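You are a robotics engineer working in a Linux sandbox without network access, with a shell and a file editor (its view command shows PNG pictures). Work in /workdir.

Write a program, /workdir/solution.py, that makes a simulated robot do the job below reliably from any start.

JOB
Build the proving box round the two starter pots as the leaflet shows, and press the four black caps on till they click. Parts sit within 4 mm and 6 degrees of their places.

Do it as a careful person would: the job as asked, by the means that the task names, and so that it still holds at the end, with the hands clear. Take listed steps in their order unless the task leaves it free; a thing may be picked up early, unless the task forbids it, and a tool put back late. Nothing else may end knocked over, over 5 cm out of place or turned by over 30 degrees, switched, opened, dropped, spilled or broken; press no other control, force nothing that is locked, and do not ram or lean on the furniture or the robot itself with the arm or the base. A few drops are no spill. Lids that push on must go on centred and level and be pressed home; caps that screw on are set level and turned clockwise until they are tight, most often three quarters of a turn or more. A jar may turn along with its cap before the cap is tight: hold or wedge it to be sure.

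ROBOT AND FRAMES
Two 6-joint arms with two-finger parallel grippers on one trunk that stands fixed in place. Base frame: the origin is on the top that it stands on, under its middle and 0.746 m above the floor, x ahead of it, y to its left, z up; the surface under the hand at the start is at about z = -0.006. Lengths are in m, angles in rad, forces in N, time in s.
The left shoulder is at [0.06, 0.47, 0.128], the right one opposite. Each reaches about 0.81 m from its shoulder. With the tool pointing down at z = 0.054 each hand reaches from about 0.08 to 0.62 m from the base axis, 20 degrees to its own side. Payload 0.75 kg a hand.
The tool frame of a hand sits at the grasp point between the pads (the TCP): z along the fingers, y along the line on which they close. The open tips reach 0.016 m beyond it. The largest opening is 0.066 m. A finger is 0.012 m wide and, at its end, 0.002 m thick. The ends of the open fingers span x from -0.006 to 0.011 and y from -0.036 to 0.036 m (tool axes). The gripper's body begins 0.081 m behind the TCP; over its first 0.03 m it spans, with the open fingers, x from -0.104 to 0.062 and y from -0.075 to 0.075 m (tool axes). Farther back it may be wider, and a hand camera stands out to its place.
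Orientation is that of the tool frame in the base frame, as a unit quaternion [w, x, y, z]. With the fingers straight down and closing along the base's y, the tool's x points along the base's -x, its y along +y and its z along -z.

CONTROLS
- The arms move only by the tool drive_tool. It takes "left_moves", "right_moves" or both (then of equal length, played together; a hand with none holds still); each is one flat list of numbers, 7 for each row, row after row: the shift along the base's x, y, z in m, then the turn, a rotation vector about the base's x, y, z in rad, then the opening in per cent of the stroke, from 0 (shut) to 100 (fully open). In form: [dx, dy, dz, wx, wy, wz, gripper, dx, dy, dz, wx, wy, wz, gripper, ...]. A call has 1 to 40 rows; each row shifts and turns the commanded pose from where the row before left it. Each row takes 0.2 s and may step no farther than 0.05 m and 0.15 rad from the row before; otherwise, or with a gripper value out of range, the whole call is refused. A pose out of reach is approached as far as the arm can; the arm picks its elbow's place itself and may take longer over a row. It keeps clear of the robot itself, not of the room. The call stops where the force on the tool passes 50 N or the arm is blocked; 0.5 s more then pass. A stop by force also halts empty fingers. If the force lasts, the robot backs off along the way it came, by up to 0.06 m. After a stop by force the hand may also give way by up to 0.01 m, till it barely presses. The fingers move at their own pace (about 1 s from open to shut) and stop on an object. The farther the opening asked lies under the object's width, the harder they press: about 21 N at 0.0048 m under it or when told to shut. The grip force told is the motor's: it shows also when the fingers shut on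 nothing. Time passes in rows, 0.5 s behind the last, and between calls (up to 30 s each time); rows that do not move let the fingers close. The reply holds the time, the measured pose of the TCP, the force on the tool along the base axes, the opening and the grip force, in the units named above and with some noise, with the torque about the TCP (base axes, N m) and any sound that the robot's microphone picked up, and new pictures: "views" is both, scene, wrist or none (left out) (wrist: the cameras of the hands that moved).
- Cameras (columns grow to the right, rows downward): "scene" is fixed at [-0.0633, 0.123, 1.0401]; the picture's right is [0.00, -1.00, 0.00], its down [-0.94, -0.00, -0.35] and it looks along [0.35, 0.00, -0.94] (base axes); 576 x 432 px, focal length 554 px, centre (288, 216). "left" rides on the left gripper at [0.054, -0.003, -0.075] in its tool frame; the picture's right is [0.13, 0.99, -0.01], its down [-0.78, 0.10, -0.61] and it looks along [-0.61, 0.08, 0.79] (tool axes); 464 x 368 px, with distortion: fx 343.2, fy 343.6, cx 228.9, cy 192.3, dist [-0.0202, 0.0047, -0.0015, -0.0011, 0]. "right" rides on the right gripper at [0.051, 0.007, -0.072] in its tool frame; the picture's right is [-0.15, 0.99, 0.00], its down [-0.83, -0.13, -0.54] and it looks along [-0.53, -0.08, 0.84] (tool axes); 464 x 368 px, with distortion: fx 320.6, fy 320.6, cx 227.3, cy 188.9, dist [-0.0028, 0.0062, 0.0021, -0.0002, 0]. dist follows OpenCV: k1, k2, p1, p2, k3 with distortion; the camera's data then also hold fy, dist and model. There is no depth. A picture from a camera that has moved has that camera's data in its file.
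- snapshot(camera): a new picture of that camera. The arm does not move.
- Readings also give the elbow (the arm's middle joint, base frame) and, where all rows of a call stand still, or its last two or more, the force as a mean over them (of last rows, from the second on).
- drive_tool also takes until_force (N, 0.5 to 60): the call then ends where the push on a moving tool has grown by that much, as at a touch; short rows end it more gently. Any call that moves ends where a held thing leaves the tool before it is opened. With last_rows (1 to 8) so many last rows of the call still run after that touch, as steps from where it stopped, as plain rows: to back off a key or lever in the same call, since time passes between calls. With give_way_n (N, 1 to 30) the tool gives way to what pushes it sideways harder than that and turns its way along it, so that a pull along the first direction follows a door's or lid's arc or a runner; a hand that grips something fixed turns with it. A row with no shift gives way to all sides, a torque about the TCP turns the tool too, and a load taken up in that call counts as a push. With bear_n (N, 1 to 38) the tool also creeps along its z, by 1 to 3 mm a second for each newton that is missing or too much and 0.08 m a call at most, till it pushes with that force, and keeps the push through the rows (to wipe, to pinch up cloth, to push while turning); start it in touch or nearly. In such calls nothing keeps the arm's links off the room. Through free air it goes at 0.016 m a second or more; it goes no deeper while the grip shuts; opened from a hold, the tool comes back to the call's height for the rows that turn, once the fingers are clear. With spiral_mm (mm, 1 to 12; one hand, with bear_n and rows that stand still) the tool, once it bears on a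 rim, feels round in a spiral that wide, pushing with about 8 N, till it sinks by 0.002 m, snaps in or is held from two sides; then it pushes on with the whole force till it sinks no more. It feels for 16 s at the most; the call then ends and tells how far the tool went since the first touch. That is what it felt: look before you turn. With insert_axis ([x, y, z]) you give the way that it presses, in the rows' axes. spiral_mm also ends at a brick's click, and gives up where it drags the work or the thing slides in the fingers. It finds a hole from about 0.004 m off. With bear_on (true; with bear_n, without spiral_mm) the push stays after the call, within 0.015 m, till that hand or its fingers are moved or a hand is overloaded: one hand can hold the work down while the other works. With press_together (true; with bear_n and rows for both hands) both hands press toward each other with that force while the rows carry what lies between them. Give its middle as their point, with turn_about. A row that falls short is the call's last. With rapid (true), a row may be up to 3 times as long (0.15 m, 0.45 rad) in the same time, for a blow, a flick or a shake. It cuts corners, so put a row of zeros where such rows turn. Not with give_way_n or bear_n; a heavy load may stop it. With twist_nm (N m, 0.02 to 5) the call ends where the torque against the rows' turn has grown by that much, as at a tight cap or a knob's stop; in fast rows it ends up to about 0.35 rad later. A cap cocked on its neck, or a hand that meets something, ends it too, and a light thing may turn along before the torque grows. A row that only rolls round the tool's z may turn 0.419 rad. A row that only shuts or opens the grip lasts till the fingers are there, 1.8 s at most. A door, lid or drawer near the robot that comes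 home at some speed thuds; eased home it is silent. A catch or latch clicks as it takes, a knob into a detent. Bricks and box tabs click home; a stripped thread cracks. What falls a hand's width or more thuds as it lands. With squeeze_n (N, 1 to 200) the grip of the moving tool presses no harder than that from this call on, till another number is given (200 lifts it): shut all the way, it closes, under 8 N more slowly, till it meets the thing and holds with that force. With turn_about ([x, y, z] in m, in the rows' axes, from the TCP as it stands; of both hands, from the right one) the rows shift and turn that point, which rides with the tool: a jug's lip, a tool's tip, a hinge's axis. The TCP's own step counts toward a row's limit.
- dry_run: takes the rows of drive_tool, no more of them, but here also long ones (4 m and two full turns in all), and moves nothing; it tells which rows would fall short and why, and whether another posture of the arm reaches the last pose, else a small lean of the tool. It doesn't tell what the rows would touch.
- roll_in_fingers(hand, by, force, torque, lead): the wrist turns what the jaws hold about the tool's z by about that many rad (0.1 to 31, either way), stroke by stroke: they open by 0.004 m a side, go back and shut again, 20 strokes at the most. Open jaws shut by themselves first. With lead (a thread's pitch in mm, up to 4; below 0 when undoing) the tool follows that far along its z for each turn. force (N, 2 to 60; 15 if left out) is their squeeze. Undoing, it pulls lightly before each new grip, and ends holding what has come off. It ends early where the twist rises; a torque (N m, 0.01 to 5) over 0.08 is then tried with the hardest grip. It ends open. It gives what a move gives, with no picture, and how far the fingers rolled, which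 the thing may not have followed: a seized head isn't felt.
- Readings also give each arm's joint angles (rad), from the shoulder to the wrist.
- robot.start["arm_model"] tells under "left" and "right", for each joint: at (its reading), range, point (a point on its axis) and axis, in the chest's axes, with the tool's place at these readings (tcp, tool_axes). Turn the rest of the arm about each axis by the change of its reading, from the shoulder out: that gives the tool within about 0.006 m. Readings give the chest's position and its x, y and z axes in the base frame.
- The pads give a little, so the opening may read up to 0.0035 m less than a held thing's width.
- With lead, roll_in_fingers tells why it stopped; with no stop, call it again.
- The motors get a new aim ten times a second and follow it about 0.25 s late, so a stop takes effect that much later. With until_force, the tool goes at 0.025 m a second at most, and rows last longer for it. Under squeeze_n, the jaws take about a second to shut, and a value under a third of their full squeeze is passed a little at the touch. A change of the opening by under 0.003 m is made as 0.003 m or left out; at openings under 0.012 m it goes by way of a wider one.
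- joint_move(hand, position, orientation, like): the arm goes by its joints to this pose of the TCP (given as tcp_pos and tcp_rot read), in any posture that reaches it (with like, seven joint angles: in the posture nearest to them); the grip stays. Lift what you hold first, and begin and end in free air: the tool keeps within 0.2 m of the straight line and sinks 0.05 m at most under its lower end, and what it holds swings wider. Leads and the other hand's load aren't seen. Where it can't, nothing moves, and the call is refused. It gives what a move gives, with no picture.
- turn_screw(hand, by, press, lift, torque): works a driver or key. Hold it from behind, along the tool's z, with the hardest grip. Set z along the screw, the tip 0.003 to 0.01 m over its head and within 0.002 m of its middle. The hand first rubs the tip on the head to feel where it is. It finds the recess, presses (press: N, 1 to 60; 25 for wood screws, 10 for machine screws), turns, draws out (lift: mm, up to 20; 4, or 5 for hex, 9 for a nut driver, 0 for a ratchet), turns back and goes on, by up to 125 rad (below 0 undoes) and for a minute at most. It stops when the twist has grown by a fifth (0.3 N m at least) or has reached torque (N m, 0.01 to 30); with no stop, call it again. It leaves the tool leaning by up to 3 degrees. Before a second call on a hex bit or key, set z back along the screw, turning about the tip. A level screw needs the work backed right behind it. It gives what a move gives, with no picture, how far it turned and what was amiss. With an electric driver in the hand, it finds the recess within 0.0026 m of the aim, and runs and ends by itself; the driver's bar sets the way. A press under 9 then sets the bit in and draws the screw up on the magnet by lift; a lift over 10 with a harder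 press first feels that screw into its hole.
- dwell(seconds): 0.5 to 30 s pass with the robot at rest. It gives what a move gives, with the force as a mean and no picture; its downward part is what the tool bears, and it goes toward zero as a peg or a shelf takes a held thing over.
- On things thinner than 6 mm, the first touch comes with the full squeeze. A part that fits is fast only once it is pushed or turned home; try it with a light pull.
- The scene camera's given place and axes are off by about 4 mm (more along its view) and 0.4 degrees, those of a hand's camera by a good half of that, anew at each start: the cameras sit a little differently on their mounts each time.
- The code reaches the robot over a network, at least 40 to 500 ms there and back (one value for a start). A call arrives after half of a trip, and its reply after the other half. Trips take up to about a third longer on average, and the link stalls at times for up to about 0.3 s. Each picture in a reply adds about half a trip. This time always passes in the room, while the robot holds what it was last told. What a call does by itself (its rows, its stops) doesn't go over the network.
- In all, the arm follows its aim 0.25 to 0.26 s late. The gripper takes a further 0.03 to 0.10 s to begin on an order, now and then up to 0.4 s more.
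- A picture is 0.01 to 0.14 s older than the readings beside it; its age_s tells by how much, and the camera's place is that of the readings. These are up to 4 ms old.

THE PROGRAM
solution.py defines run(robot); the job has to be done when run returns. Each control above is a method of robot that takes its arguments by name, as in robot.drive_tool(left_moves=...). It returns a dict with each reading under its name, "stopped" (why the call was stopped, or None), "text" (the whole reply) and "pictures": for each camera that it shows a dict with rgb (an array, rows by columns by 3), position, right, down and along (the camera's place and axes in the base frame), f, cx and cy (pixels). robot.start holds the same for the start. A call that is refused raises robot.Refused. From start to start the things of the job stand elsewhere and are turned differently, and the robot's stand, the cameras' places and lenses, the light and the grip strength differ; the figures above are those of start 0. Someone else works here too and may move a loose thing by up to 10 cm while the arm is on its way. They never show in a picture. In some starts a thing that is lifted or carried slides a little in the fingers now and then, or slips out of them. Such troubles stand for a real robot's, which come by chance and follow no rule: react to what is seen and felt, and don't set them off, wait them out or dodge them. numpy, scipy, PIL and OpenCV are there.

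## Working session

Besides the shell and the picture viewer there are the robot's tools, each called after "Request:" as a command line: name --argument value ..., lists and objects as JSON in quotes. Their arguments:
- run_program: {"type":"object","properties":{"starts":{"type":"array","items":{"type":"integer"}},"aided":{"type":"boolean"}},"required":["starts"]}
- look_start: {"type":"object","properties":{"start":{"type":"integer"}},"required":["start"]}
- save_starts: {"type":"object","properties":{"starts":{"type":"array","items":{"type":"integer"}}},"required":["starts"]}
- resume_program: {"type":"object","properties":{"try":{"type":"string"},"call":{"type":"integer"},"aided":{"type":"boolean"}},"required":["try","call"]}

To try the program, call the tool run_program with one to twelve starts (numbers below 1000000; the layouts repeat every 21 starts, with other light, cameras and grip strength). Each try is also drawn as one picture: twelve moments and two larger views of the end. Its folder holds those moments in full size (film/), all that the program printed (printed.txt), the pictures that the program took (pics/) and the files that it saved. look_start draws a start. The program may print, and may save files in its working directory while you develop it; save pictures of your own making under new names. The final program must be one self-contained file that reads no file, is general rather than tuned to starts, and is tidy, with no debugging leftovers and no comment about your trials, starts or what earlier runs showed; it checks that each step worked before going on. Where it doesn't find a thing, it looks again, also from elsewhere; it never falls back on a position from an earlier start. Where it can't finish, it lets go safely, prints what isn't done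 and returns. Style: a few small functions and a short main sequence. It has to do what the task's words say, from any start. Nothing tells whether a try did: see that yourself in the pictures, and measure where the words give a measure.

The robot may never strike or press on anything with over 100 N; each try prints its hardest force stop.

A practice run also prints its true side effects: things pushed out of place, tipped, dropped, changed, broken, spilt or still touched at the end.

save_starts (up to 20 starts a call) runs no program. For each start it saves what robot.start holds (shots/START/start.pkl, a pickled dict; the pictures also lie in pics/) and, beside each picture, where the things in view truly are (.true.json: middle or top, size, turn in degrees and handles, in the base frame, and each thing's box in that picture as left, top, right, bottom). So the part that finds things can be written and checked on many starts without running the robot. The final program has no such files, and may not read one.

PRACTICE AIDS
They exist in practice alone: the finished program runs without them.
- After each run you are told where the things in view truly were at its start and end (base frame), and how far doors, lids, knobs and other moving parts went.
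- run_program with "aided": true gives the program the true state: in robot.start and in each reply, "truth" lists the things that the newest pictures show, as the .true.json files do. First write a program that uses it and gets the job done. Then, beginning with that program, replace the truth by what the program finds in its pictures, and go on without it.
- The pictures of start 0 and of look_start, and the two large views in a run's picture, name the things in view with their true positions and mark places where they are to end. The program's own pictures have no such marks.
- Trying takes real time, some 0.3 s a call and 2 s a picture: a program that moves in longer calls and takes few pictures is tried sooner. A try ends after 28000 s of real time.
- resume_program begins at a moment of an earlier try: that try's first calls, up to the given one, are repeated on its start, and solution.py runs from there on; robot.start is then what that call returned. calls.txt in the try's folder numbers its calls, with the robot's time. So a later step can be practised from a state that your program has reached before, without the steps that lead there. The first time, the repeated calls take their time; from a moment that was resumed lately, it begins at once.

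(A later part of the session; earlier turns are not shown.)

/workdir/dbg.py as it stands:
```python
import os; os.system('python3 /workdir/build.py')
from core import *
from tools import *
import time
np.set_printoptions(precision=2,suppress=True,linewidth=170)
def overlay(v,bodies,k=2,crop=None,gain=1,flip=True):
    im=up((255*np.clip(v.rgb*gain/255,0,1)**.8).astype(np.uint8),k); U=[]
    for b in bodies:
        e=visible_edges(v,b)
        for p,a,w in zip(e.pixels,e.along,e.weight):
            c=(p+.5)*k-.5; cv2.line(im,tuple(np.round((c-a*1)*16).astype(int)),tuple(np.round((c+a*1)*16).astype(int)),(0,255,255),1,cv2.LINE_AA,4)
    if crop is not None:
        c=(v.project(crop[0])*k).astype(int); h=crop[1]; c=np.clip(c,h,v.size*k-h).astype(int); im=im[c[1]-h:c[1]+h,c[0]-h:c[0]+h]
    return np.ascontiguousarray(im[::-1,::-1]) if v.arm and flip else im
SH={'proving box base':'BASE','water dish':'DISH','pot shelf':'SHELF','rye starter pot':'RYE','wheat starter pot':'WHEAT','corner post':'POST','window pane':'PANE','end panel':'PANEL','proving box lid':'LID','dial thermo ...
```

```bash
cd /workdir && cat src/k_find.py src/l_survey.py
```

```text
# ---------------------------------------------------------------- finding things in pictures

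BENCH = np.moveaxis(np.mgrid[-0.04:0.72:0.004, -0.76:0.76:0.004, :1], 0, -1)[:, :, 0]
SIGHTS = unit(np.array([cell for cell in itertools.product(range(-2, 3), repeat=3) if 2 in np.abs(cell)]))
EDGES, AHEAD, FACES = slice(0, 28), slice(28, 56), slice(56, 70)
SLANTS, BARE_SPREAD = 8, np.float32([0.25, 0.03, 0.05])

# Which of its own axes may point up where a part is laid out, and where it has fallen.
LAID = {THERMOMETER: (EX, -EZ, EZ)}
FALLEN = {POST: (EX, -EX, EY, -EY), CAP: (EX,), RYE: (EX, -EX, EY, -EY), WHEAT: (EX, -EX, EY, -EY)}
FAINT = (POST, PANEL, PANE, TUBE, LEAFLET)


@functools.cache
def sketches(shape):
    """For each line of sight: some points on the shape's edges, and some on its faces with their colours."""
    drawn = []
    for eye in shape.middle + SIGHTS * (0.35 + shape.radius):
        index = shape.contour(eye)
        toward = shape.points[index] - eye
        index = index[shape.cast(eye, unit(toward))[0] > norm(toward, axis=1) - 2 * MM]
        index = index[np.linspace(0, len(index) - 1, 28).astype(int)] if len(index) else np.zeros(28, int)
        rays = unit(RANDOM.uniform(shape.low, shape.high, (200, 3)) - eye)
        reach, plane = shape.cast(eye, rays)
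        hits = np.resize(np.flatnonzero(reach < np.inf), 14)
        material = shape.materials[shape.owner[plane[hits]]]
        if shape is PANE:
            material[::2] = MATERIAL["glass before table"]
        points = np.vstack([shape.points[index], (shape.points + shape.strides)[index], eye + (np.minimum(reach, 1) * rays.T).T[hits]])
        drawn.append((points - shape.middle, shaded(material, shape.planes[plane[hits], :3]), COLOUR_SPREADS[material]))
    return [np.array(item, np.float32) for item in zip(*drawn)]


class Study:
    """What a search needs to know of each pixel of a view."""

    def __init__(self, view, ground):
        self.view, self.colours, self.distances = view, view.colours.reshape(-1, 3), edge_distances(view)
        self.plain = np.float16(likeness(self.colours[:, None], ground, BARE_SPREAD).max(1))
        self.smooth = self.distances.min(0) > 16
        self.bare = self.smooth & (self.plain > 0.2)
        self.hide([], 0)

    def strangeness(self):
        """For each pixel: above 0 where it shows something unknown, below 0 on the ground, its shadows or known things."""
        view = self.view
        patches = cv2.connectedComponents(np.uint8(self.smooth & (self.plain > 0.0004)).reshape(view.size[::-1]))[1].ravel()
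        shadowed = (np.bincount(patches, self.bare) > 0.2 * np.bincount(patches))[patches]
        known = view.covered(view.world.bodies, 15).ravel()
        return np.select([known, self.bare, shadowed, self.plain > 0.2], [-0.6, -1.3, -0.7, 0.3], 1)

    def hide(self, bodies, margin):
        """From now on, all that lies behind the robot, or behind or just before these bodies, counts as unseen."""
        view, (width, height) = self.view, self.view.size.tolist()
        rays = view.rays(np.mgrid[1.5:height:4, 1.5:width:4][::-1].reshape(2, -1).T)
        reach = cast([body.frozen() for body in bodies], view.pose[:3, 3], rays).reach
        depths = np.minimum(reach, 9) * (rays @ view.pose[:3, 2]) - margin
        depths = cv2.resize(depths.reshape(-1, (width + 2) // 4), (width, height), interpolation=cv2.INTER_NEAREST)
        self.horizon = np.float16(np.where(view.covered(view.robot, 7), -9, depths)).ravel()

    def pixels(self, x, y, z):
        """For points in the camera's frame: their pixels' numbers, whether they are seen, their columns and rows."""
        (fx, fy), (cx, cy), (width, height) = (item.tolist() for item in (self.view.focal, self.view.centre, self.view.size))
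        columns, rows = x / np.maximum(z, 0.001) * fx + cx, y / np.maximum(z, 0.001) * fy + cy
        inside = (columns > 3) & (columns < width - 4) & (rows > 3) & (rows < height - 4)
        numbers = ((rows + 0.5).astype(np.int32) * width + (columns + 0.5).astype(np.int32)) * inside
        return numbers, inside & (z < self.horizon.take(numbers)), columns, rows

    def look_up(self, points):
        return self.pixels(*np.moveaxis(apply(inverse(self.view.pose), points), -1, 0))[:2]


def edge_distances(view):
    """For each slant and pixel: how many quarter pixels it is to an edge of that slant."""
    colours = view.colours / np.hypot((0.015, 0.009, 0.012), 2 * view.grain).astype(np.float32)
    colours[..., 1] = 1.7 * cv2.GaussianBlur(colours[..., 1], (0, 0), 1.2)
    across, down = (cv2.Sobel(colours, -1, *order, scale=12.5) for order in ((1, 0), (0, 1)))
    strongest = (across ** 2 + down ** 2).argmax(2)[..., None]
    across, down = (np.take_along_axis(slopes, strongest, 2)[..., 0] for slopes in (across, down))
    edges = cv2.Canny(across.astype(np.int16), down.astype(np.int16), 80, 150, L2gradient=True) > 0
    slants = np.arctan2(across, -down)
    distances = [cv2.distanceTransform(np.uint8(~edges | (abs(np.sin(slants - k * np.pi / SLANTS)) > 0.4)), cv2.DIST_L2, 3)
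                 for k in range(SLANTS)]
    return (4 * np.minimum(distances, 63)).astype(np.uint8).reshape(SLANTS, -1)


def ground_colours(views):
    """The colours that the table and the mats have in these views."""
    colours, found = np.vstack([view.colours[::9, ::9].reshape(-1, 3) for view in views]), []
    for material in (MATERIAL["table"], MATERIAL["mat"]):
        colour = COLOURS[material]
        for spread in np.geomspace(1.5 * COLOUR_SPREADS[material], BARE_SPREAD, 8):
            colour = np.average(colours, 0, likeness(colours, colour, 0.6 * spread) + 1e-12)
        found.append(colour)
    return np.float32(found)


def studied(views):
    grounds = {arm: ground_colours([view for view in views if view.arm is arm]) for arm in {view.arm for view in views}}
    return [Study(view, grounds[view.arm]) for view in views]


def likeness(colours, expected, spreads):
    return np.exp(((colours - expected) / spreads) ** 2 @ np.full(3, -0.15, np.float32))


def rough_scores(studies, part, middles, axes, blur):
    """For many poses of a part: how well the views show its edges and colours there."""
    sums, (points, colours, spreads) = np.zeros((4, len(middles))), sketches(part.shape)
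    for study in studies:
        view, pose = study.view, study.view.pose
        local = np.float32((middles - pose[:3, 3]) @ pose[:3, :3])
        near = np.flatnonzero((local[:, 2] > 0.05) & view.shows(view.project(middles), -300 * part.shape.radius))
        turned = np.float32(part.scale * pose[:3, :3].T @ axes[near])
        sight = ((local[near, None] @ turned)[:, 0] @ SIGHTS.T).argmin(1)
        numbers, shown, x, y = study.pixels(*(turned @ points[sight].swapaxes(1, 2) + local[near, :, None]).swapaxes(0, 1))
        slants = np.rint(np.arctan2(y[:, AHEAD] - y[:, EDGES], x[:, AHEAD] - x[:, EDGES]) * (SLANTS / np.pi))
        distances = study.distances[slants.astype(np.int32) % SLANTS, numbers[:, EDGES]]
        closeness = np.maximum(1 - distances / (4 + float(4 * blur * view.focal[0]) / local[near, 2:]), 0)
        alike = likeness(study.colours.take(numbers[:, FACES], 0), colours[sight], spreads[sight])
        terms = (closeness * shown[:, EDGES], shown[:, EDGES], alike * shown[:, FACES], shown[:, FACES])
        sums[:, near] += np.array([term.mean(1) for term in terms]) * (0.4 / norm(local[near], axis=1)) ** 2
    return sums[0] / (sums[1] + 0.3) * np.sqrt(sums[2] / (sums[3] + 0.3))


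def busy_spots(studies):
    """The spots of the table near which something unknown seems to stand."""
    votes = np.zeros(BENCH.shape[:2])
    for study in studies:
        numbers, shown = study.look_up(BENCH)
        votes += shown * np.where(study.bare[numbers], -2, 1)
    return BENCH[cv2.dilate(np.uint8(votes > 0), np.ones((9, 9), np.uint8)) > 0]


def promising_spots(studies, part, spots, pitch):
    """Those of these places for its middle that show the part's colours, best first. Over the box they lie higher."""
    for body in part.world.bodies:
        local = apply(inverse(body.pose), spots)
        if body.shape is LEAFLET:
            spots = spots[(abs(local[:, 0]) > body.shape.high[0] + 0.02) | (local[:, 1] < 0)]
        elif body.shape in (BASE, LID):
            over = (abs(local) < body.shape.high * body.scale)[:, :2].all(1)
            top = body.pose[2, 3] + body.shape.pieces[0].corners[:, 2].max() * body.scale
            spots = np.vstack([spots, spots[over] + (top - part.world.table.pose[2, 3] - 3 * MM) * EZ])
    materials, votes = np.unique(part.shape.materials), np.zeros(len(spots))
    if part.shape is PANE:
        materials = [*materials, MATERIAL["glass before table"]]
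    for study in studies:
        numbers, shown = study.look_up(spots)
        alike = likeness(study.colours[numbers[shown], None], COLOURS[materials] - 0.2 * EX, COLOUR_SPREADS[materials] + 0.1 * EX)
        votes[shown] += alike.max(1) - 0.35 - 0.2 * study.bare[numbers[shown]]
    spots = spots[np.argsort(-votes)[:(votes > 0).sum()]]
    return spots[np.sort(np.unique(np.floor(spots / pitch) @ (1, 1e3, 1e6), return_index=True)[1])]


def resting_poses(studies, part, ups, pitch):
    """A grid of the poses in which the part may rest, as its middles and axes."""
    middles, axes, busy = [], [], busy_spots(studies) + part.world.table.pose[:3, 3] + MAT_TOP / 2 * MM * EZ
    for up in ups:
        lying = Rotation.align_vectors([EZ], [up])[0].as_matrix()
        corners = (part.shape.corners - part.shape.middle) @ lying.T * part.scale
        sweep = 2 * np.pi / (len(part.alike) if up[2] else 1)
        count = math.ceil(sweep * norm(corners[:, :2], axis=1).max() / (1.5 * pitch))
        spots = promising_spots(studies, part, busy - corners[:, 2].min() * EZ, pitch)[:30000 // count]
        for angle in np.arange(count) * sweep / count:
            middles.append(spots)
            axes.append(np.broadcast_to(rot(EZ * angle) @ lying, (len(spots), 3, 3)))
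    return np.vstack(middles), np.vstack(axes)


def distinct(middles, scores, spacing, count):
    """The numbers of the best scores whose places lie apart."""
    chosen, left = [], np.argsort(-scores)
    while len(left) and len(chosen) < count:
        chosen.append(left[0])
        left = left[norm(middles[left] - middles[left[0]], axis=1) > spacing]
    return chosen


def likely_poses(studies, part, ups):
    """The poses at which the views look most like the part, best first."""
    radius = part.shape.radius
    pitch = min(3 * MM + radius / 9, 25 * MM)
    middles, axes = resting_poses(studies, part, ups, pitch)
    if not len(middles):
        return []
    scores = np.concatenate([rough_scores(studies, part, middles[k:k + 3000], axes[k:k + 3000], 1.5 * pitch)
                             for k in range(0, len(middles), 3000)])
    sway = np.array([0.3, 0.3, 6 if part.shape is POST else 2]) / max(radius, 0.03)
    for blur, count in zip(np.geomspace(1.3 * pitch, 2 * MM, 7), (70, 35, 20, 15, 12, 12, 12)):
        best = np.repeat(distinct(middles, scores, 1.2 * pitch, count), 30)
        shifts, turns = 0.015 * blur * RANDOM.standard_normal((2, len(best), 3)) * (np.arange(len(best)) % 30)[:, None]
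        middles, axes = middles[best] + shifts * (1, 1, 0.6), Rotation.from_rotvec(turns * sway).as_matrix() @ axes[best]
        scores = rough_scores(studies, part, middles, axes, blur)
        best = scores.reshape(-1, 30).argmax(1) + np.arange(0, len(best), 30)
        middles, axes, scores = middles[best], axes[best], scores[best]
    return [(scores[k], frame(middles[k], axes[k]) @ frame(-part.shape.middle * part.scale))
            for k in distinct(middles, scores, 2.2 * pitch, 12)]


def colour_match(views, part):
    """How well the pixels on the part have the colours of its materials rather than of what is behind it."""
    matches = [np.zeros(3)]
    for view in views:
        points = RANDOM.permutation(part.cloud())[:300]
        pixels = view.project(points + 2.5 * MM * unit(part.middle - points))
        pixels, solids = np.rint(pixels[view.shows(pixels)]).astype(int), view.scenery(part)
        hits = [cast(solids[first:], view.pose[:3, 3], view.rays(pixels)) for first in (0, 1)]
        alike, behind = (likeness(view.colours[pixels[:, 1], pixels[:, 0]], shaded(hit.material, hit.normal),
                                  COLOUR_SPREADS[hit.material]) * (hit.solid >= 0) for hit in hits)
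        matches.append(np.maximum(alike - 0.5 * behind, 0)[hits[0].solid == 0])
    return np.concatenate(matches).mean()


def clearest(views, part, count=5, least=2):
    """The views that show most of the part."""
    amounts = np.array([visible_edges(view, part).weight.sum() for view in views])
    return [views[k] for k in np.argsort(-amounts)[:count] if amounts[k] > least]


def levelled(pose, shape):
    """The pose turned about the part's middle till one of its axes is upright."""
    up = pose[:3, abs(pose[2, :3]).argmax()]
    middle = frame(apply(pose, shape.middle))
    return middle @ turn(np.cross(up, EZ) * np.sign(up[2])) @ inverse(middle) @ pose


def face_grooves(views, post):
    """Turns a post's frame by quarter turns till its grooves are where the views show them; tells if it did."""
    rows = [(7.6, POST_TOP)] * 2 + [(10, height) for height in (108, 90, 70, 50)]
    spots = np.array([(x, y, z) for x, z in rows for y in (-6, 0, 6)]) * MM * post.scale
    spots = np.vstack([apply(post.pose @ turn(EZ * side * np.pi / 2), spots) for side in range(4)])
    grooved = np.zeros(4)
    for view in views:
        pixels, toward = view.project(spots), spots - view.pose[:3, 3]
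        gaps = cast(view.scenery(post), view.pose[:3, 3], unit(toward)).reach - norm(toward, axis=1)
        seen = (view.shows(pixels) & (abs(gaps) < MM)).reshape(4, -1, 3).all(2)
        left, middle, right = np.log(view.sample(pixels) + 10).reshape(4, -1, 3, 3).transpose(2, 0, 1, 3)
        darkness = (np.minimum(left, right) - middle)[..., 0]
        width = norm(np.diff(pixels.reshape(4, -1, 3, 2), axis=2)[:, :, 0], axis=2)
        grooved += (seen * np.clip(width - 1.5, 0, 5) * np.clip(darkness - 0.05, -0.06, 0.12)).sum(1)
    quarters = (grooved + np.roll(grooved, -1) + (0.1, 0, 0, 0)).argmax()
    post.relabel(turn(EZ * quarters * np.pi / 2))
    return quarters > 0


def try_pose(views, part, pose, tilt):
    """Fits the part from about this pose, and tells how well it matches the views then."""
    part.put(pose, part.world.table)
    girth = norm((part.cloud() - part.middle)[:, :2], axis=1).max()
    part.loosen(2 + part.shape.radius / 0.06, (tilt, tilt, 2 + 0.2 / girth), frame(part.middle))
    return fit(views, [part], 0).support * (0.9 if part.shape is PANE else math.sqrt(colour_match(views, part)))


def best_way(views, part, pose):
    """The best of the ways in which the part can stand at about this pose."""
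    world, middle = part.world, frame(apply(pose, part.shape.middle * part.scale))
    part.put(pose, world.table)
    views, memory, trials = clearest(views, part), world.remember(), [SimpleNamespace(score=0)]
    if views and part.shape is POST:
        try_pose(views, part, pose, 2)
        face_grooves(views, part)
        pose = part.pose
        world.recall(memory)
    ways = [(levelled(pose, part.shape), 1), (pose, 4)]
    if part.shape in (LID, THERMOMETER):
        ways.append((middle @ turn(EZ * np.pi) @ inverse(middle) @ ways[0][0], 1))
    for guess, tilt in ways if views else ():
        score = try_pose(views, part, guess, tilt) - 0.005 * tilt
        trials.append(SimpleNamespace(score=score, views=views, pose=part.pose, tilt=tilt))
        world.recall(memory)
    return max(trials, key=lambda trial: trial.score)


def overlaps(part, pose):
    """Whether another thing is known to be where the upper half of the part would be."""
    points = apply(pose, part.shape.cloud * part.scale)
    known = cKDTree(np.vstack([body.cloud() for body in part.world.bodies]), balanced_tree=False)
    gaps = known.query(points[points[:, 2] >= np.median(points[:, 2])], distance_upper_bound=7 * MM)[0]
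    return np.isfinite(gaps).mean() > 0.3


def find(studies, shape, count, fallen=False):
    """Looks for so many more things of this shape, and adds those that it finds to the world."""
    views, world = [study.view for study in studies], studies[0].view.world
    probe, found = Part(world, shape), []
    for study in studies:
        study.hide([body for body in world.bodies if body.shape is not PANE], -0.05 if fallen else 0.04)
    guesses = likely_poses(studies, probe, LAID.get(shape, (EZ,)) + (FALLEN.get(shape, ()) if fallen else ()))
    guesses = [pose for score, pose in guesses if score > 0.1 and not overlaps(probe, pose)]
    for way in sorted((best_way(views, probe, pose) for pose in guesses[:count + 3]), key=lambda way: -way.score):
        margin = way.score - (0.38 if shape in FAINT else 0.45)
        if len(found) < count and margin > 0 and not overlaps(probe, way.pose):
            found.append(Part(world, shape, doubtful=margin < 0.06))
            try_pose(way.views, found[-1], way.pose, way.tilt)
            if shape in (RYE, WHEAT) and heading(found[-1].pose) > 0:
                found[-1].relabel(turn(EZ * np.pi))
            world.bodies.append(found[-1])
    return found


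# ---------------------------------------------------------------- taking stock

KIT = ((LEAFLET, 1), (LID, 1), (SHELF, 1), (RYE, 1), (WHEAT, 1), (DISH, 1), (PANEL, 2), (POST, 4), (PANE, 2), (CAP, 4),
       (THERMOMETER, 1), (TUBE, 1))


def tour_stops(arm):
    for waist, near, far, way in ((-0.05, 0.17, 0.3, 1), (-0.65, 0.22, 0.38, -1), (-1.3, 0.28, 0.38, 1)):
        outward = frame(arm.shoulder * (1, 1, 0), rot(EZ * np.sign(arm.shoulder[1]) * waist))
        for reach, roll in ((far, -2.2), (far, -0.4), (near, 0.4), (far, 2.2)):
            axes = rot(EZ * (way * roll + RANDOM.uniform(-0.2, 0.2))) @ rot(EY * 0.1) @ DOWN
            if (angles := arm.solve(outward @ frame((reach, 0, ALOFT), axes))) is not None:
                yield angles


def tour(arm):
    """Views of the arm's half of the table, from high up and from several sides."""
    park(arm.other)
    park(arm)
    arm.opening, views = STROKE, []
    with contextlib.suppress(Trouble):
        for stop in tour_stops(arm):
            arm.traverse(joint_path(arm, [arm.posture.angles, stop]))
            views.append(arm.look(lasting=True))
    return views


def views_of(arm, focus, distances, count):
    """Some views of a place, from wherever the arm can get."""
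    park(arm.other)
    return [arm.look(lasting=True) for _ in range(count) if reach_any(arm, viewpoints(arm, focus, distances, (5, 50)))]


def find_base(studies, base):
    """Finds the base, its front toward the robot; its edges also tell the arms' errors."""
    views, world = [study.view for study in studies], base.world
    guesses = [(*guess, study.view) for study in studies for guess in likely_poses([study], base, (EZ,))[:1]]
    for _, pose, view in sorted(guesses, key=lambda guess: -guess[0])[:5]:
        base.put(frame((*pose[:2, 3], world.table.pose[2, 3]), rot(EZ * (heading(pose) % np.pi - np.pi))), world.table)
        base.loosen((25, 25, 0), (0, 0, 4))
        if fit([view], [base], 0.6).good:
            for other in clearest([item for item in views if item is not view], base, len(views), 40):
                fit([other], [base], 0.6)
            return world.bodies.append(base)
    raise Trouble("the base is not to be seen")


def survey(base):
    """Looks all over the table and at the base."""
    world = base.world
    views = [view for arm in world.arms for view in tour(arm)]
    if base not in world.bodies:
        find_base(studied(views), base)
    for arm in world.arms[::-1]:
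        for view in views_of(arm, base.middle, (0.42, 0.55), 3):
            fit([view], [base], 0.6)
            fit([view], view.fingers)
            views.append(view)
    return studied(views)


def over_clutter(votes):
    """The cells that lie over all that seems to stand on the table."""
    evidence = np.cumsum(np.clip(votes, -3, 2) * np.exp(-CELLS[..., 2] / 0.06) * ~OVER_FEET, 2)
    heights = np.uint8((evidence.argmax(2) + 1) * (evidence.max(2) > 0))
    heights = cv2.dilate(cv2.medianBlur(heights, 3), np.ones((3, 3), np.uint8))
    return np.arange(CELLS.shape[2]) >= heights[..., None]


def free_room(base):
    """Frees the room near the kit for the arms, as far as it was seen to be empty."""
    world, heights = base.world, CELLS[..., 2]
    kit = np.vstack([body.cloud()[::5, :2] for body in world.bodies if body.shape is not LEAFLET])
    world.off_kit = np.minimum(world.off_kit, cKDTree(kit).query(CELLS[:, :, :1, :2])[0])
    near = (world.off_kit < 0.2) & (abs(apply(inverse(base.pose), CELLS)[..., :2]) < (0.76, 0.33)).all(-1)
    world.off_unknown = room_round(near & (over_clutter(world.clutter + 0.7) | (world.off_kit < 0.04)))
    world.off_clutter = room_round(over_clutter(world.clutter - 1.5) | (heights < np.where(world.off_kit < 0.03, 0.13, 0.05)))


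def take_stock(base):
    studies = survey(base)
    for shape, count in KIT:
        find(studies, shape, count)
    for study in studies:
        study.hide([], 0)
        numbers, shown = study.look_up(CELLS)
        base.world.clutter += shown * study.strangeness()[numbers]
    free_room(base)
    return True


def look_again(base, shape, count):
    """Looks for missing parts: round the place where one was lost, else all over the table."""
    world = base.world
    focus, world.lost, studies = world.lost, None, []
    if focus is not None and base in world.bodies:
        nearest = min(world.arms, key=lambda arm: norm(arm.shoulder - focus))
        studies = studied(views_of(nearest, focus, (0.33, 0.48), 5))
    studies = studies or survey(base)
    if count and not find(studies, shape, count):
        find(studies, shape, count, fallen=True)
    free_room(base)
```

```bash
cd /workdir; cat src/c_world.py | sed -n 1,188p; cat src/z_dev.py
```

```text
# ---------------------------------------------------------------- what is known, and how well

class Numbers:
    """Some uncertain numbers that take up a slot of the filter's state."""

    def __init__(self, world, value, spread):
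        self.world, self.value = world, np.array(value, float)
        size = len(world.covariance)
        self.slot = slice(size, size + len(spread))
        world.covariance = np.pad(world.covariance, (0, len(spread)))
        world.unknowns.append(self)
        self.loosen(spread)

    def loosen(self, spread, axes=None):
        root = np.diag(spread) if axes is None else axes @ np.diag(spread)
        self.world.covariance[self.slot, self.slot] += root @ root.T

    def derive(self, rows):
        """From now on the errors of these numbers are rows times the state's errors."""
        covariance = self.world.covariance
        covariance[self.slot] = rows @ covariance
        covariance[:, self.slot] = covariance @ rows.T

    def rows(self):
        return np.eye(len(self.world.covariance))[self.slot]

    def nudged(self, value, step):
        return value + step


class Link(Numbers):
    """An uncertain rigid offset."""

    def __init__(self, world, pose=np.eye(4), spread=np.zeros(6)):
        super().__init__(world, pose, spread)

    def nudged(self, value, step):
        return value @ frame(step[:3], rot(step[3:]))

    def extend(self, pose, motion):
        pose = pose @ self.value
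        if motion is not None:
            motion[:, self.slot] += adjoint(pose)
        return pose


class Offset:
    """A rigid offset that is known."""

    def __init__(self, pose):
        self.value = pose

    def extend(self, pose, motion):
        return pose @ self.value


class Posture:
    """An arm's joint readings; each joint is off by a constant and sags under its load."""

    def __init__(self, shoulder, errors, readings):
        self.shoulder, self.errors, self.readings = shoulder, errors, readings
        self.effect = np.hstack([np.eye(6), np.diag(gravity_torques(shoulder, readings))])
        self.basis = self.tool = self.rates = None

    @property
    def angles(self):
        return self.readings + self.effect @ self.errors.value

    def extend(self, pose, motion):
        if self.basis is not self.errors.value:
            self.basis, self.tool = self.errors.value, tool_pose(self.shoulder, self.angles)
            self.rates = jacobian(self.shoulder, self.angles) @ self.effect
        if motion is not None:
            motion[:, self.errors.slot] += self.rates
        return self.tool


class Body:
    """Something whose pose is the end of a chain of postures, links and offsets."""

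    def __init__(self, world, chain, shape=None, sized=False):
        self.world, self.chain, self.shape, self.sized = world, chain, shape, sized

    def locate(self, motion=None):
        pose = np.eye(4)
        for item in self.chain:
            pose = item.extend(pose, motion)
        return pose

    pose = property(locate)

    @property
    def scale(self):
        return self.world.scale if self.sized else 1.0

    @property
    def middle(self):
        return apply(self.pose, self.shape.middle * self.scale)

    def motion(self):
        """How the body moves (a twist in the base frame) with each number of the state."""
        motion = np.zeros((6, len(self.world.covariance)))
        self.locate(motion)
        return motion

    def loosen(self, shift, twist, about=None):
        """Adds doubt (mm, degrees) along and about the axes of a frame: by default level, at the origin."""
        about = frame(self.pose[:3, 3]) if about is None else about
        spread = np.r_[np.broadcast_to(shift, 3) * MM, np.broadcast_to(twist, 3) * DEG]
        self.chain[-1].loosen(spread, adjoint(inverse(self.pose) @ about))

    def put(self, pose, parent):
        """Says that the body is at pose and moves with parent."""
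        link = self.chain[-1]
        self.chain, link.value = parent.chain + [link], inverse(parent.pose) @ pose
        link.derive(0 * link.rows())

    def attach(self, parent):
        """Lets the body move with parent from now on; what is known of it stays."""
        pose, link = self.pose, self.chain[-1]
        link.derive(adjoint(inverse(pose)) @ (self.motion() - parent.motion()))
        self.chain, link.value = parent.chain + [link], inverse(parent.pose) @ pose

    def cloud(self):
        return apply(self.pose, self.shape.cloud * self.scale)

    def frozen(self):
        return SimpleNamespace(body=self, shape=self.shape, pose=self.pose, scale=self.scale)


CELL = 0.015
CELLS = np.moveaxis(np.mgrid[:60, :113, :23], 0, -1) * CELL + (-0.09, -0.84, 0.03)
OVER_FEET = (abs(abs(CELLS[..., 1]) - 0.47) < 0.12) & (CELLS[..., 0] < 0.19)
OVERHEAD = (abs(CELLS[..., 1]) < 0.59) & (CELLS[..., 0] < 0.52) & (CELLS[..., 2] > 0.28)


def room_round(free):
    """How far the free room reaches round each cell."""
    return distance_transform_edt(free | OVER_FEET | OVERHEAD, CELL) - CELL / 2


class World:
    """The state of the Kalman filter and the bodies that are known to be there."""

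    def __init__(self):
        self.covariance, self.unknowns = np.zeros((0, 0)), []
        self.size = Numbers(self, [1.0], [0.05])
        self.table = Body(self, [Link(self, frame(-5 * MM * EZ), (0, 0, 6 * MM, 0.0005, 0.0005, 0))])
        self.bodies, self.arms, self.lost, self.clicks = [], [], None, 0
        self.clutter, self.off_kit = np.zeros(CELLS.shape[:3]), np.inf
        self.off_unknown, self.off_clutter = room_round(False), np.ones(CELLS.shape[:3])

    @property
    def scale(self):
        return self.size.value[0]

    def lose(self, body, reason):
        """Forgets a body but for the place where it was last, and gives the trouble to raise."""
        self.bodies, self.lost = [other for other in self.bodies if other is not body], body.middle * (1, 1, 0)
        return Trouble(reason)

    def remember(self):
        return [item.value for item in self.unknowns], self.covariance.copy()

    def recall(self, memory, step=None):
        values, covariance = memory
        self.covariance = covariance.copy()
        for item, value in zip(self.unknowns, values):
            item.value = value if step is None else item.nudged(value, step[item.slot])


def cast(solids, eye, rays):
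    """What rays from eye meet first among frozen bodies."""
    hit = SimpleNamespace(reach=np.full(len(rays), np.inf), solid=np.full(len(rays), -1),
                          piece=np.full(len(rays), -1), material=np.zeros(len(rays), int),
                          normal=np.tile(EZ, (len(rays), 1)))
    for number, solid in enumerate(solids):
        shape, axes = solid.shape, solid.pose[:3, :3]
        reach, plane = shape.cast((eye - solid.pose[:3, 3]) @ axes / solid.scale, rays @ axes / solid.scale)
        nearer = np.flatnonzero(reach < hit.reach)
        if len(nearer):
            plane = plane[nearer]
            hit.reach[nearer], hit.solid[nearer], hit.piece[nearer] = reach[nearer], number, shape.owner[plane]
            hit.material[nearer] = shape.materials[shape.owner[plane]]
            hit.normal[nearer] = shape.planes[plane, :3] @ axes.T
    return hit


import pickle, time, sys, traceback
SHAPES = {k: v for k, v in list(globals().items()) if isinstance(v, Shape)}
SHAPES.update({'F%d' % k: v for k, v in FINGERS.items()}); SHAPES.update({'L%d' % k: v for k, v in LIMBS.items()})
NAME = {id(v): k for k, v in SHAPES.items()}
DEV = SimpleNamespace(calls=0, fits=0, log=None, time=0, dump=True, imgs=0, res=[], last={}, world=None, seats=None)
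np.set_printoptions(precision=1, suppress=True, linewidth=200)
def fmt(a): return '[' + ' '.join('%.1f' % x for x in a) + ']' if isinstance(a, np.ndarray) else '%.2f' % a if isinstance(a, float) else str(a)
def log(*a):
    if DEV.log: print('[%d %.0fs cpu%.0f]' % (DEV.calls, DEV.time, time.process_time()), *map(fmt, a), file=DEV.log, flush=True)
class Spy:
    def __init__(s, robot):
        s.robot, s.start, s.Refused = robot, robot.start, robot.Refused
        DEV.log = open('dev.txt', 'w'); s.f = open('calls.pkl', 'wb'); pickle.dump(('start', {}, robot.start), s.f); os.makedirs('fits', exist_ok=True)
    def __getattr__(s, name):
        def call(**kw):
            r = getattr(s.robot, name)(**kw); DEV.calls += 1; DEV.time = r.get('time', 0); DEV.last = r
            pickle.dump((name, kw, dict(r, pictures={})), s.f); s.f.flush()
            for l in r['text'].split('\n'):
                if l and not l.startswith(('left', 'right', 'chest', 'time', 'truth')) and (not r.get('pictures') or 'heard' in l): log('TEXT', l[:200])
            return r
        return call
class Dump(pickle.Pickler):
    def persistent_id(s, o):
        if isinstance(o, Shape): return ('shape', NAME[id(o)])
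        if isinstance(o, Spy): return ('none',)
        if isinstance(o, type) and o.__name__ in globals() and o.__module__ == Shape.__module__: return ('class', o.__name__)
        if isinstance(o, list):
            for k, v in HANDLING.items():
                if o is v[3]: return ('grips', NAME[id(k)])
        if isinstance(o, np.ndarray) and o.size > 20000:
            w = DEV.world
            if o is w.covariance:
                live = [w.size] + [x for a in w.arms for x in (a.errors, a.slack, a.mount)] + [x for b in w.bodies + s.extra for x in b.chain if hasattr(x, 'slot')]
                i = np.unique(np.concatenate([np.arange(len(o))[x.slot] for x in live]))
                return ('cov', len(o), i.tolist(), o[np.ix_(i, i)].tobytes())
            if o is w.off_unknown: return ('room',)
            if o is w.off_clutter: return ('clutter',)
            if o.dtype == np.uint8 and o.ndim == 3:
                n = hash(o[::9, ::9].tobytes()); f = 'fits/i%d.png' % n
                if not os.path.exists(f): cv2.imwrite(f, o, (cv2.IMWRITE_PNG_COMPRESSION, 0))
                return ('img', n)
            return ('none',)
def dump(name, obj, extra=()):
    if DEV.log and DEV.dump: d = Dump(open('fits/%s.pkl' % name, 'wb')); d.extra = list(extra); d.dump(obj)
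def wrap(owner, name, before=None, after=None):
    f = getattr(owner, name) if owner else globals()[name]
    def g(*a, **k):
        x = before(*a, **k) if before else None
        r = f(*a, **k)
        if after: after(r, x, *a, **k)
        return r
    g.raw = f; setattr(owner, name, g) if owner else globals().__setitem__(name, g)
def nm(b): return NAME[id(b.shape)]
def rel(part, seat):
    d = difference(part.pose, seat.pose); R = seat.ground.pose[:3, :3]
    return fmt(d[:3] @ R / MM) + fmt(d[3:] @ R / DEG)
def force(arm): return 'F' + fmt(np.array(DEV.last.get(arm.name + '_ft_force', [0]))) + ' g%.1f' % (arm.gap / MM)
def _t0(views, body, *a, **k):
    DEV.fits += 1; DEV.res = []
    dump(DEV.fits, (views, body, a, k), [*views, body])
    return body.pose
def _t1(r, x, views, body, *a, **k):
    d = difference(body.pose, x)
    log('  fit#%d' % DEV.fits, nm(body) + ('*' if body.seat or body.shape is BASE else ''), ''.join(v.arm.name[0] for v in views), 'ok' if r else 'BAD', ' '.join('%d/%d/%.0f%s' % (100 * q.support, q.amount, q.surprise, '+' * int(q.good)) for q in DEV.res), d[:3] / MM, d[3:] / DEG)
wrap(None, 'fit', None, lambda r, x, *a, **k: DEV.res.append(r))
wrap(None, 'track', _t0, _t1)
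_e = lambda s, goal, point, *a: (apply(s.hand.pose, point) - apply(goal, point)) / MM
wrap(Arm, 'settle_at', lambda *a: (DEV.calls, _e(*a)), lambda r, x, *a: log('  settle', x[1], '->', _e(*a), DEV.calls - x[0]))
wrap(Arm, 'bear', None, lambda r, x, s, *f: log('  bear', *DEV.bear))
wrap(Arm, 'bear', lambda s, f, pt: vars(DEV).update(bear=['lean%.0f' % (math.acos(-s.hand.pose[2, 2]) / DEG), (apply(s.hand.pose, pt) - apply(DEV.part.pose, DEV.part.shape.high * EZ * DEV.part.scale)) / MM], tip=apply(s.hand.pose, TIP)))
wrap(Arm, 'send', None, lambda r, x, s, *a, **k: sys._getframe(2).f_code.co_name == 'bear' and DEV.bear.append('%.0f:%.1f' % (r[s.name + '_ft_force'][2], norm((apply(s.hand.pose, TIP) - DEV.tip)[:2]) / MM)))
wrap(Arm, 'dip', lambda s, *a: s.held and log('  hover', rel(s.held, DEV.seat)), lambda r, x, s, *a: s.held and log('  dipped', rel(s.held, DEV.seat), force(s)))
wrap(Arm, 'glide', None, lambda r, x, s, *a, free=True: s.held and not free and log('  slid', rel(s.held, DEV.seat), force(s)))
Trouble.__init__ = lambda s, *a: log('TROUBLE', *a, '@', '<'.join(f.name for f in traceback.extract_stack()[-2:-9:-1] if f.name != 'g'))
wrap(None, 'move', lambda p: log('PLAN', p.seat.name, p.arm.name, p.cost, 'lean %.0f' % (math.acos(-p.hold[2, 2] * .99999) / DEG), p.part.pose[:3, 3] / MM))
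wrap(None, 'fill', lambda seats: dump('fill%d' % DEV.calls, (DEV.seats, seats)))
wrap(None, 'pick', None, lambda r, x, p: log('  picked gap %.1f of %.1f' % (p.arm.gap / MM, p.width / MM)))
wrap(None, 'place', lambda arm, seat: setattr(DEV, 'seat', seat))
wrap(None, 'bring_over', None, lambda r, x, arm, seat: log('  over', seat.name, 'early %.0f' % (r / MM)))
wrap(None, 'watch', None, lambda r, x, arm, part, seat: log('  watch', r, (apply(inverse(seat.ground.pose), (arm.hand.pose @ arm.mount.value)[:3, 3]) / MM).round().astype(int).tolist(), 'doubt', doubt(part, seat) / MM))
wrap(None, 'line_up', None, lambda r, x, arm, seat, n: log('  lined doubt', doubt(arm.held, seat) / MM))
wrap(None, 'enter', None, lambda r, x, arm, seat, n: log('  entered' if r else '  MISSED', rel(arm.held, seat)))
wrap(None, 'inspect', None, lambda r, x, arm, part, seat: log('FINAL', seat.name, 'ok' if seat.holds(part) else 'OFF', rel(part, seat), 'doubt', doubt(part, seat) / MM))
wrap(None, 'push_home', lambda part, seat, f: (setattr(DEV, 'part', part), log('PUSH', seat.name)))
wrap(None, 'colour_match', None, lambda r, x, v, p: sys._getframe(2).f_code.co_name == 'still_there' and log('  colour', r))
wrap(None, 'best_way', None, lambda r, x, *a: DEV.ways.append(int(100 * r.score)))
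wrap(None, 'find', lambda *a, **k: setattr(DEV, 'ways', []), lambda r, x, s, shape, n, **k: log('FOUND' if len(r) == n else 'NOTFOUND', NAME[id(shape)], k or '', sorted(DEV.ways)[::-1], *[fmt(p.middle / MM) + 't%.0f' % (math.acos(p.pose[2, 2] * .99999) / DEG) for p in r]))
wrap(None, 'joint_path', None, lambda r, x, arm, c, pace=0: pace and setattr(DEV, 'least', sys._getframe(2).f_locals['crowding']))
wrap(None, 'clear_way', None, lambda r, x, arm, goal, n: r is not None and DEV.least > .55 and log('  SLOW', arm.name, DEV.least, len(r), sys._getframe(3).f_code.co_name))
wrap(None, 'free_room', None, lambda r, x, b: (DEV.log and [np.save('fits/room.npy', np.float32(b.world.off_unknown)), np.save('fits/clutter.npy', np.float32(b.world.off_clutter))], log('BASE', b.pose[:3, 3] / MM, heading(b.pose) / DEG, '%.3f' % b.scale)))
wrap(None, 'studied', lambda V: dump('views%d' % DEV.calls, (V, DEV.seats), V))
wrap(None, 'leaflet', None, lambda r, x, b: vars(DEV).update(world=b.world, seats=r))
def why(room, angles, gap, ignore=None, extra=0):
    a = room.arm; p, wd = arm_cloud(a, angles, gap); T = tool_pose(a.shoulder, angles)
    p = np.vstack([p, apply(T, room.load)]); wd = np.r_[wd, np.full(len(room.load), .005)] + extra
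    d = np.array([room.things.query(p)[0] - .0015, room.other.query(p)[0] - .025, .7 * (p[:, 2] - room.floor) + .002]) / wd
    k, i = np.unravel_index(d.argmin(), d.shape)
    who = NAME.get(id(min([b for b in a.world.bodies if b not in (ignore, a.held)], key=lambda b: norm(b.cloud() - p[i], axis=1).min()).shape)) if k == 0 else ('', 'arm', 'floor')[k]
    return '%.2f %s %s' % (1 - d.min(), who, (apply(inverse(T), p[i]) / MM).round().astype(int).tolist())
_run = run
def run(robot):
    try: _run(Spy(robot)); log('END', [s.name for s in DEV.seats if not s.part or s.shape is CAP and not s.fast]); dump('end', (DEV.seats, []))
    except Exception: log(traceback.format_exc()); print(traceback.format_exc()[-600:])
```

```bash
cd /workdir && cat sl.sh sm.sh lf.py; grep -i -A1 "bear" runs/018_start20/dev.txt | head -40
```

```text
#!/bin/bash
# usage: sl.sh run [from-call] [to-call] : compact log
awk -v a=${2:-0} -v b=${3:-99999} '{n=substr($1,2)+0; if(n>=a&&n<=b)print}' runs/$1/dev.txt | sed -E 's/^\[([0-9]+) [0-9]+s cpu[0-9]+\] */\1 /; s/-?0\.0([] ])/0\1/g; s/([[ -])0\./\1./g; s/,//g'
#!/bin/bash
# summary of a run: anything unusual
for d in runs/$1_start*; do echo "== $d $(tail -1 $d/dev.txt | cut -c1-100)"; ./sl.sh $(basename $d) | grep -E "TROUBLE|MISSED|OFF|NOTFOUND|Trace|Error|PLAN table|PUSH [^c]" | cut -c1-${3:-130} | head -${2:-12}; done
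from dbg import *
import core
class Load(pickle.Unpickler):
    def persistent_load(s,p):
        if p[0]=='shape': return SHAPES[p[1]]
        if p[0]=='grips': return HANDLING[SHAPES[p[1]]][3]
        if p[0]=='class': return getattr(core,p[1])
        if p[0]=='img': return cv2.imread(f'{s.d}/fits/i{p[1]}.png')
        if p[0] in('room','clutter'): return np.load(f'{s.d}/fits/{p[0]}.npy') if os.path.exists(f'{s.d}/fits/{p[0]}.npy') else np.ones(CELLS.shape[:3])
        if p[0]=='cov':
            c=np.zeros((p[1],p[1])); c[np.ix_(p[2],p[2])]=np.frombuffer(p[3]).reshape(len(p[2]),-1); return c
def lf(d,n):
    d=d if d[0]=='/' else '/workdir/runs/'+d; l=Load(open(f'{d}/fits/{n}.pkl','rb')); l.d=d; r=l.load()
    for v in r[0]: vars(v).pop('colours',0)
    for a in getattr(r[0][0],'ground',r[0][0]).world.arms: vars(a).setdefault('stops',[])
    w=a.world
    if hasattr(w,'room'): w.off_unknown,w.off_clutter,w.off_kit=w.room,np.ones(CELLS.shape[:3]),np.inf
    w.clutter=np.zeros(CELLS.shape[:3])
    return r
def show(d,ns,k=2,h=170,raw=False,dofit=True,cols=4,out='/tmp/o.png',at=None,gain=1.2,others=False):
    ims=[]
    for n in ns:
        dd,n=n if isinstance(n,tuple) else (d,n)
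        V,B,a,kw=lf(dd,n)
        if dofit: core.track(V,B,*a,**kw)
        for v in V:
            c=B.middle if at is None else apply(B.pose,np.array(at)*MM)
            im=overlay(v,[] if raw else [B]+[b for b in B.world.bodies if others and b.seat and b.shape in(POST,LID)],k,(c,h) if h else None,gain); cv2.putText(im,str(n),(3,14),0,.5,(255,255,0)); ims.append(im)
    save(grid(ims,cols),out)
def scene(d,ns,k=1.5,cols=3,shapes=None):
    ims=[]
    for n in ns:
        dd,n=n if isinstance(n,tuple) else (d,n)
        V,B,a,kw=lf(dd,n); core.track(V,B,*a,**kw)
        for v in V:
            im=overlay(v,[B]+[b for b in B.world.bodies if b is not B and b.shape in(shapes or (POST,LID,BASE))],2,None,1.2); im=cv2.resize(im,None,fx=k/2,fy=k/2,interpolation=cv2.INTER_AREA); cv2.putText(im,str(n),(3,14),0,.5,(255,255,0)); ims.append(im)
    save(grid(ims,cols),'/tmp/o.png')
[774 1891s cpu127]   bear lean1 [-0.4 0.5 0.5] 3:0.6 4:0.3 6:0.3 10:0.4 12:0.4 15:0.3 18:0.5 20:0.6 23:0.5 -2:1.0
[775 1894s cpu127] TEXT stops so far: 1, the hardest at 53 N
--
[794 1932s cpu129]   bear lean7 [0.1 0.1 0.7] -0:1.0 3:1.0 7:0.6 10:1.0 15:0.7 19:0.4 21:1.0 23:1.0 26:1.7 -2:1.8
[795 1934s cpu129] TEXT stops so far: 1, the hardest at 53 N
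--
[816 1972s cpu130]   bear lean1 [-0.7 -0.1 0.9] 1:0.4 1:0.5 4:0.7 7:0.7 12:0.3 17:0.1 19:0.1 22:0.5 23:0.3 25:0.4 2:0.6
[817 1974s cpu130] TEXT stops so far: 1, the hardest at 53 N
--
[842 2021s cpu132]   bear lean22 [0.9 0.7 1.0] 2:0.1 6:0.4 10:0.4 15:1.1 16:1.5 15:3.7 20:3.9 22:3.9 24:4.1 -3:3.9
[843 2023s cpu132] TEXT stops so far: 1, the hardest at 53 N
```

```bash
cd /workdir && sed -i 's/^awk \(.*\) runs\/\$1\/dev.txt |/awk \1 runs\/$1\/dev.txt | grep -v "stops so far" |/' sl.sh && ./sl.sh 018_start20 670 730 | cut -c1-260
```

```text
670 settle [.3 .9 1.4] -> [.3 .9 1.4] 0
671 settle [.6 0 1.6] -> [.6 0 1.6] 0
672 picked gap 19.0 of 20.1
674 fit#173 CAP l ok 66/24/1+ 67/24/1 [-.3 1.4 -.3] [-.2 .7 0]
676 watch True [69 -219 354] doubt .81
678 fit#174 BASE* lr ok 62/422/4+ 62/422/4 62/422/4 [-.1 0 0] [0 0 0]
678 fit#175 CAP lr ok 72/30/1+ [.3 -.3 0] [-.5 -.9 0]
678 over cap 1 early 0
681 fit#176 BASE* lr ok 62/413/3+ 61/413/3 61/413/3 [-.1 .1 0] [0 0 0]
681 fit#177 CAP lr ok 71/30/1+ [0 0 .1] [-.2 -.3 -.1]
681 lined doubt .52
681 settle [.3 -.2 5.3] -> [.3 -.2 5.3] 0
681 hover [.2 .4 16.6][.4 -.3 .3]
682 dipped [1.6 1.8 2.5][-.2 .1 .4] F[2.6 -.9 5.9] g18.9
684 fit#178 BASE* lr ok 60/405/5+ 60/404/4 60/402/4 [.1 -.2 0] [0 0 0]
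684 fit#179 CAP lr ok 67/30/1+ 68/30/1 [0 0 0] [-.3 -.5 -.1]
684 entered [1.1 1.3 2.4][.3 -.1 .4]
685 slid [2.1 2.0 2.2][.6 -.7 0] F[2.1 -3.5 8.6] g18.9
690 fit#180 BASE* lr ok 62/390/6+ 62/390/4 62/389/4 [-.2 .2 0] [0 0 0]
690 fit#181 CAP lr ok 81/39/2+ [-.2 -.2 1.4] [-.4 -.5 -.7]
690 FINAL cap 1 ok [.2 -.2 1.8][.5 -.3 -.7] doubt .50
690 PLAN cap 3 right .33 lean 23 [161.1 -244.5 -8.8]
693 fit#182 CAP r ok 92/20/1+ [-.2 .2 0] [.2 -.2 -.2]
693 colour .48
694 settle [1.7 .3 -.5] -> [1.7 .3 -.5] 0
699 TEXT stopped in row 2 (right hand): the force on the tool passed its limit at 53 N (the readings are from after the stop); the commanded pose is now the measured one
699 TROUBLE the right arm was stopped: stopped in row 2 (right hand): the force on the tool passed its limit at 53 N (the readings are from after the stop); the commanded pose is now the measured one @ heed<send<follow<settle_at<pick
699 PLAN cap 3 right .34 lean 23 [161.0 -244.4 -8.9]
699 SLOW right .78 94 approach
703 fit#183 CAP r ok 93/20/0+ [0 -.1 .2] [-.1 -.1 .4]
703 colour .85
704 settle [.9 -.4 -.3] -> [.9 -.4 -.3] 0
705 settle [-.9 -.4 -.6] -> [-.9 -.4 -.6] 0
706 picked gap 18.8 of 20.1
708 fit#184 CAP r ok 68/20/1+ [.2 0 1.1] [-.1 -.5 0]
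710 watch True [-100 -10 263] doubt .89
712 fit#185 BASE* rl ok 69/96/2+ 71/96/2 [-.1 0 0] [0 0 0]
712 fit#186 CAP rl ok 70/35/2+ 70/35/1 [-.1 .1 1.2] [.3 .1 0]
712 over cap 3 early 0
715 fit#187 BASE* rl ok 71/94/2+ 73/94/1 [-.1 0 0] [0 0 0]
715 fit#188 CAP rl ok 70/35/1+ 70/35/0 [0 -.1 -.1] [-.6 .1 0]
716 watch True [-88 151 258] doubt .65
717 fit#189 BASE* l ok 59/151/3+ 58/151/3 58/151/3 [.2 0 0] [0 0 0]
717 fit#190 CAP l ok 75/14/0+ [.1 0 0] [.1 -.3 0]
718 watch True [-132 141 203] doubt .60
719 fit#191 BASE* l ok 66/159/2+ 65/160/1 [0 -.1 0] [0 0 0]
719 fit#192 CAP l ok 68/13/1+ [0 0 0] [.1 -.2 -.1]
719 lined doubt .60
721 settle [-.1 .2 6.5] -> [-.6 -.5 4.3] 2
721 hover [.6 -.5 15.6][.4 -.4 -.2]
722 dipped [-.4 -1.1 2.1][.1 -.8 .2] F[9.8 12.0 3.5] g18.8
724 fit#193 BASE* rl ok 67/168/2+ 67/168/1 [-.2 0 0] [0 0 0]
724 fit#194 CAP rl ok 72/33/1+ [0 -.1 -.4] [-.5 .3 .1]
724 entered [-.3 -.7 1.7][-.3 -1.3 .3]
725 slid [-1.0 -.3 1.7][.1 .5 .1] F[8.8 12.0 3.9] g18.8
730 fit#195 BASE* rl ok 72/202/1+ 72/202/1 [0 0 0] [0 0 0]
730 fit#196 CAP rl ok 80/37/2+ [-.2 .7 1.1] [-.2 .2 0]
730 FINAL cap 3 ok [-.6 -.3 1.4][-.2 -.2 0] doubt .57
730 PLAN cap 4 left .64 lean 30 [229.1 -115.8 2.0]
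```

```bash
cd /workdir && grep -h "  bear" runs/01[78]_start*/dev.txt | awk '{print $5, $(NF-1), NF-9}' | sort -t n -k2 -n | tr '\n' ';'
```

```text
lean0 10:0.8 4;lean0 12:0.1 5;lean0 13:0.3 5;lean0 18:0.4 6;lean0 20:0.2 6;lean0 20:0.2 7;lean0 20:0.8 7;lean0 21:0.2 8;lean0 22:0.8 8;lean0 22:1.1 8;lean0 24:0.4 9;lean0 24:1.3 9;lean0 25:0.1 10;lean0 27:0.6 10;lean0 28:0.5 10;lean0 30:0.5 11;lean0 31:0.5 11;lean0 32:0.1 10;lean0 6:1.0 3;lean0 9:0.4 4;lean1 11:0.2 3;lean1 11:0.8 5;lean1 11:1.6 5;lean1 15:0.7 6;lean1 16:0.6 6;lean1 18:0.6 6;lean1 20:0.4 8;lean1 21:0.2 8;lean1 22:0.2 9;lean1 23:0.5 9;lean1 25:0.4 10;lean1 27:0.7 10;lean1 28:0.4 9;lean1 29:0.8 10;lean1 30:0.3 10;lean1 31:0.2 11;lean7 10:1.5 4;lean7 13:0.3 5;lean7 15:0.8 5;lean7 18:1.2 6;lean7 21:0.4 7;lean7 24:1.1 8;lean7 25:1.1 9;lean7 25:2.0 9;lean7 26:1.7 9;lean7 27:0.5 9;lean7 27:0.9 9;lean7 27:1.0 9;lean7 27:1.3 9;lean7 28:2.2 10;lean7 29:1.0 11;lean7 35:2.4 14;lean7 6:0.8 3;lean7 8:1.5 3;lean8 12:0.1 5;lean8 34:2.4 13;lean14 17:1.1 6;lean14 17:2.0 6;lean14 22:1.9 8;lean14 5:2.7 3;lean15 11:0.9 4;lean15 15:2.0 6;lean15 25:1.8 9;lean15 27:2.5 10;lean15 29:2.5 9;lean15 40:4.8 14;lean15 41:5.1 15;lean15 44:4.4 15;lean15 5:1.0 2;lean22 19:2.6 7;lean22 24:4.1 9;lean22 27:3.9 9;lean22 33:4.6 12;lean22 35:4.0 12;lean22 41:4.5 14;
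```

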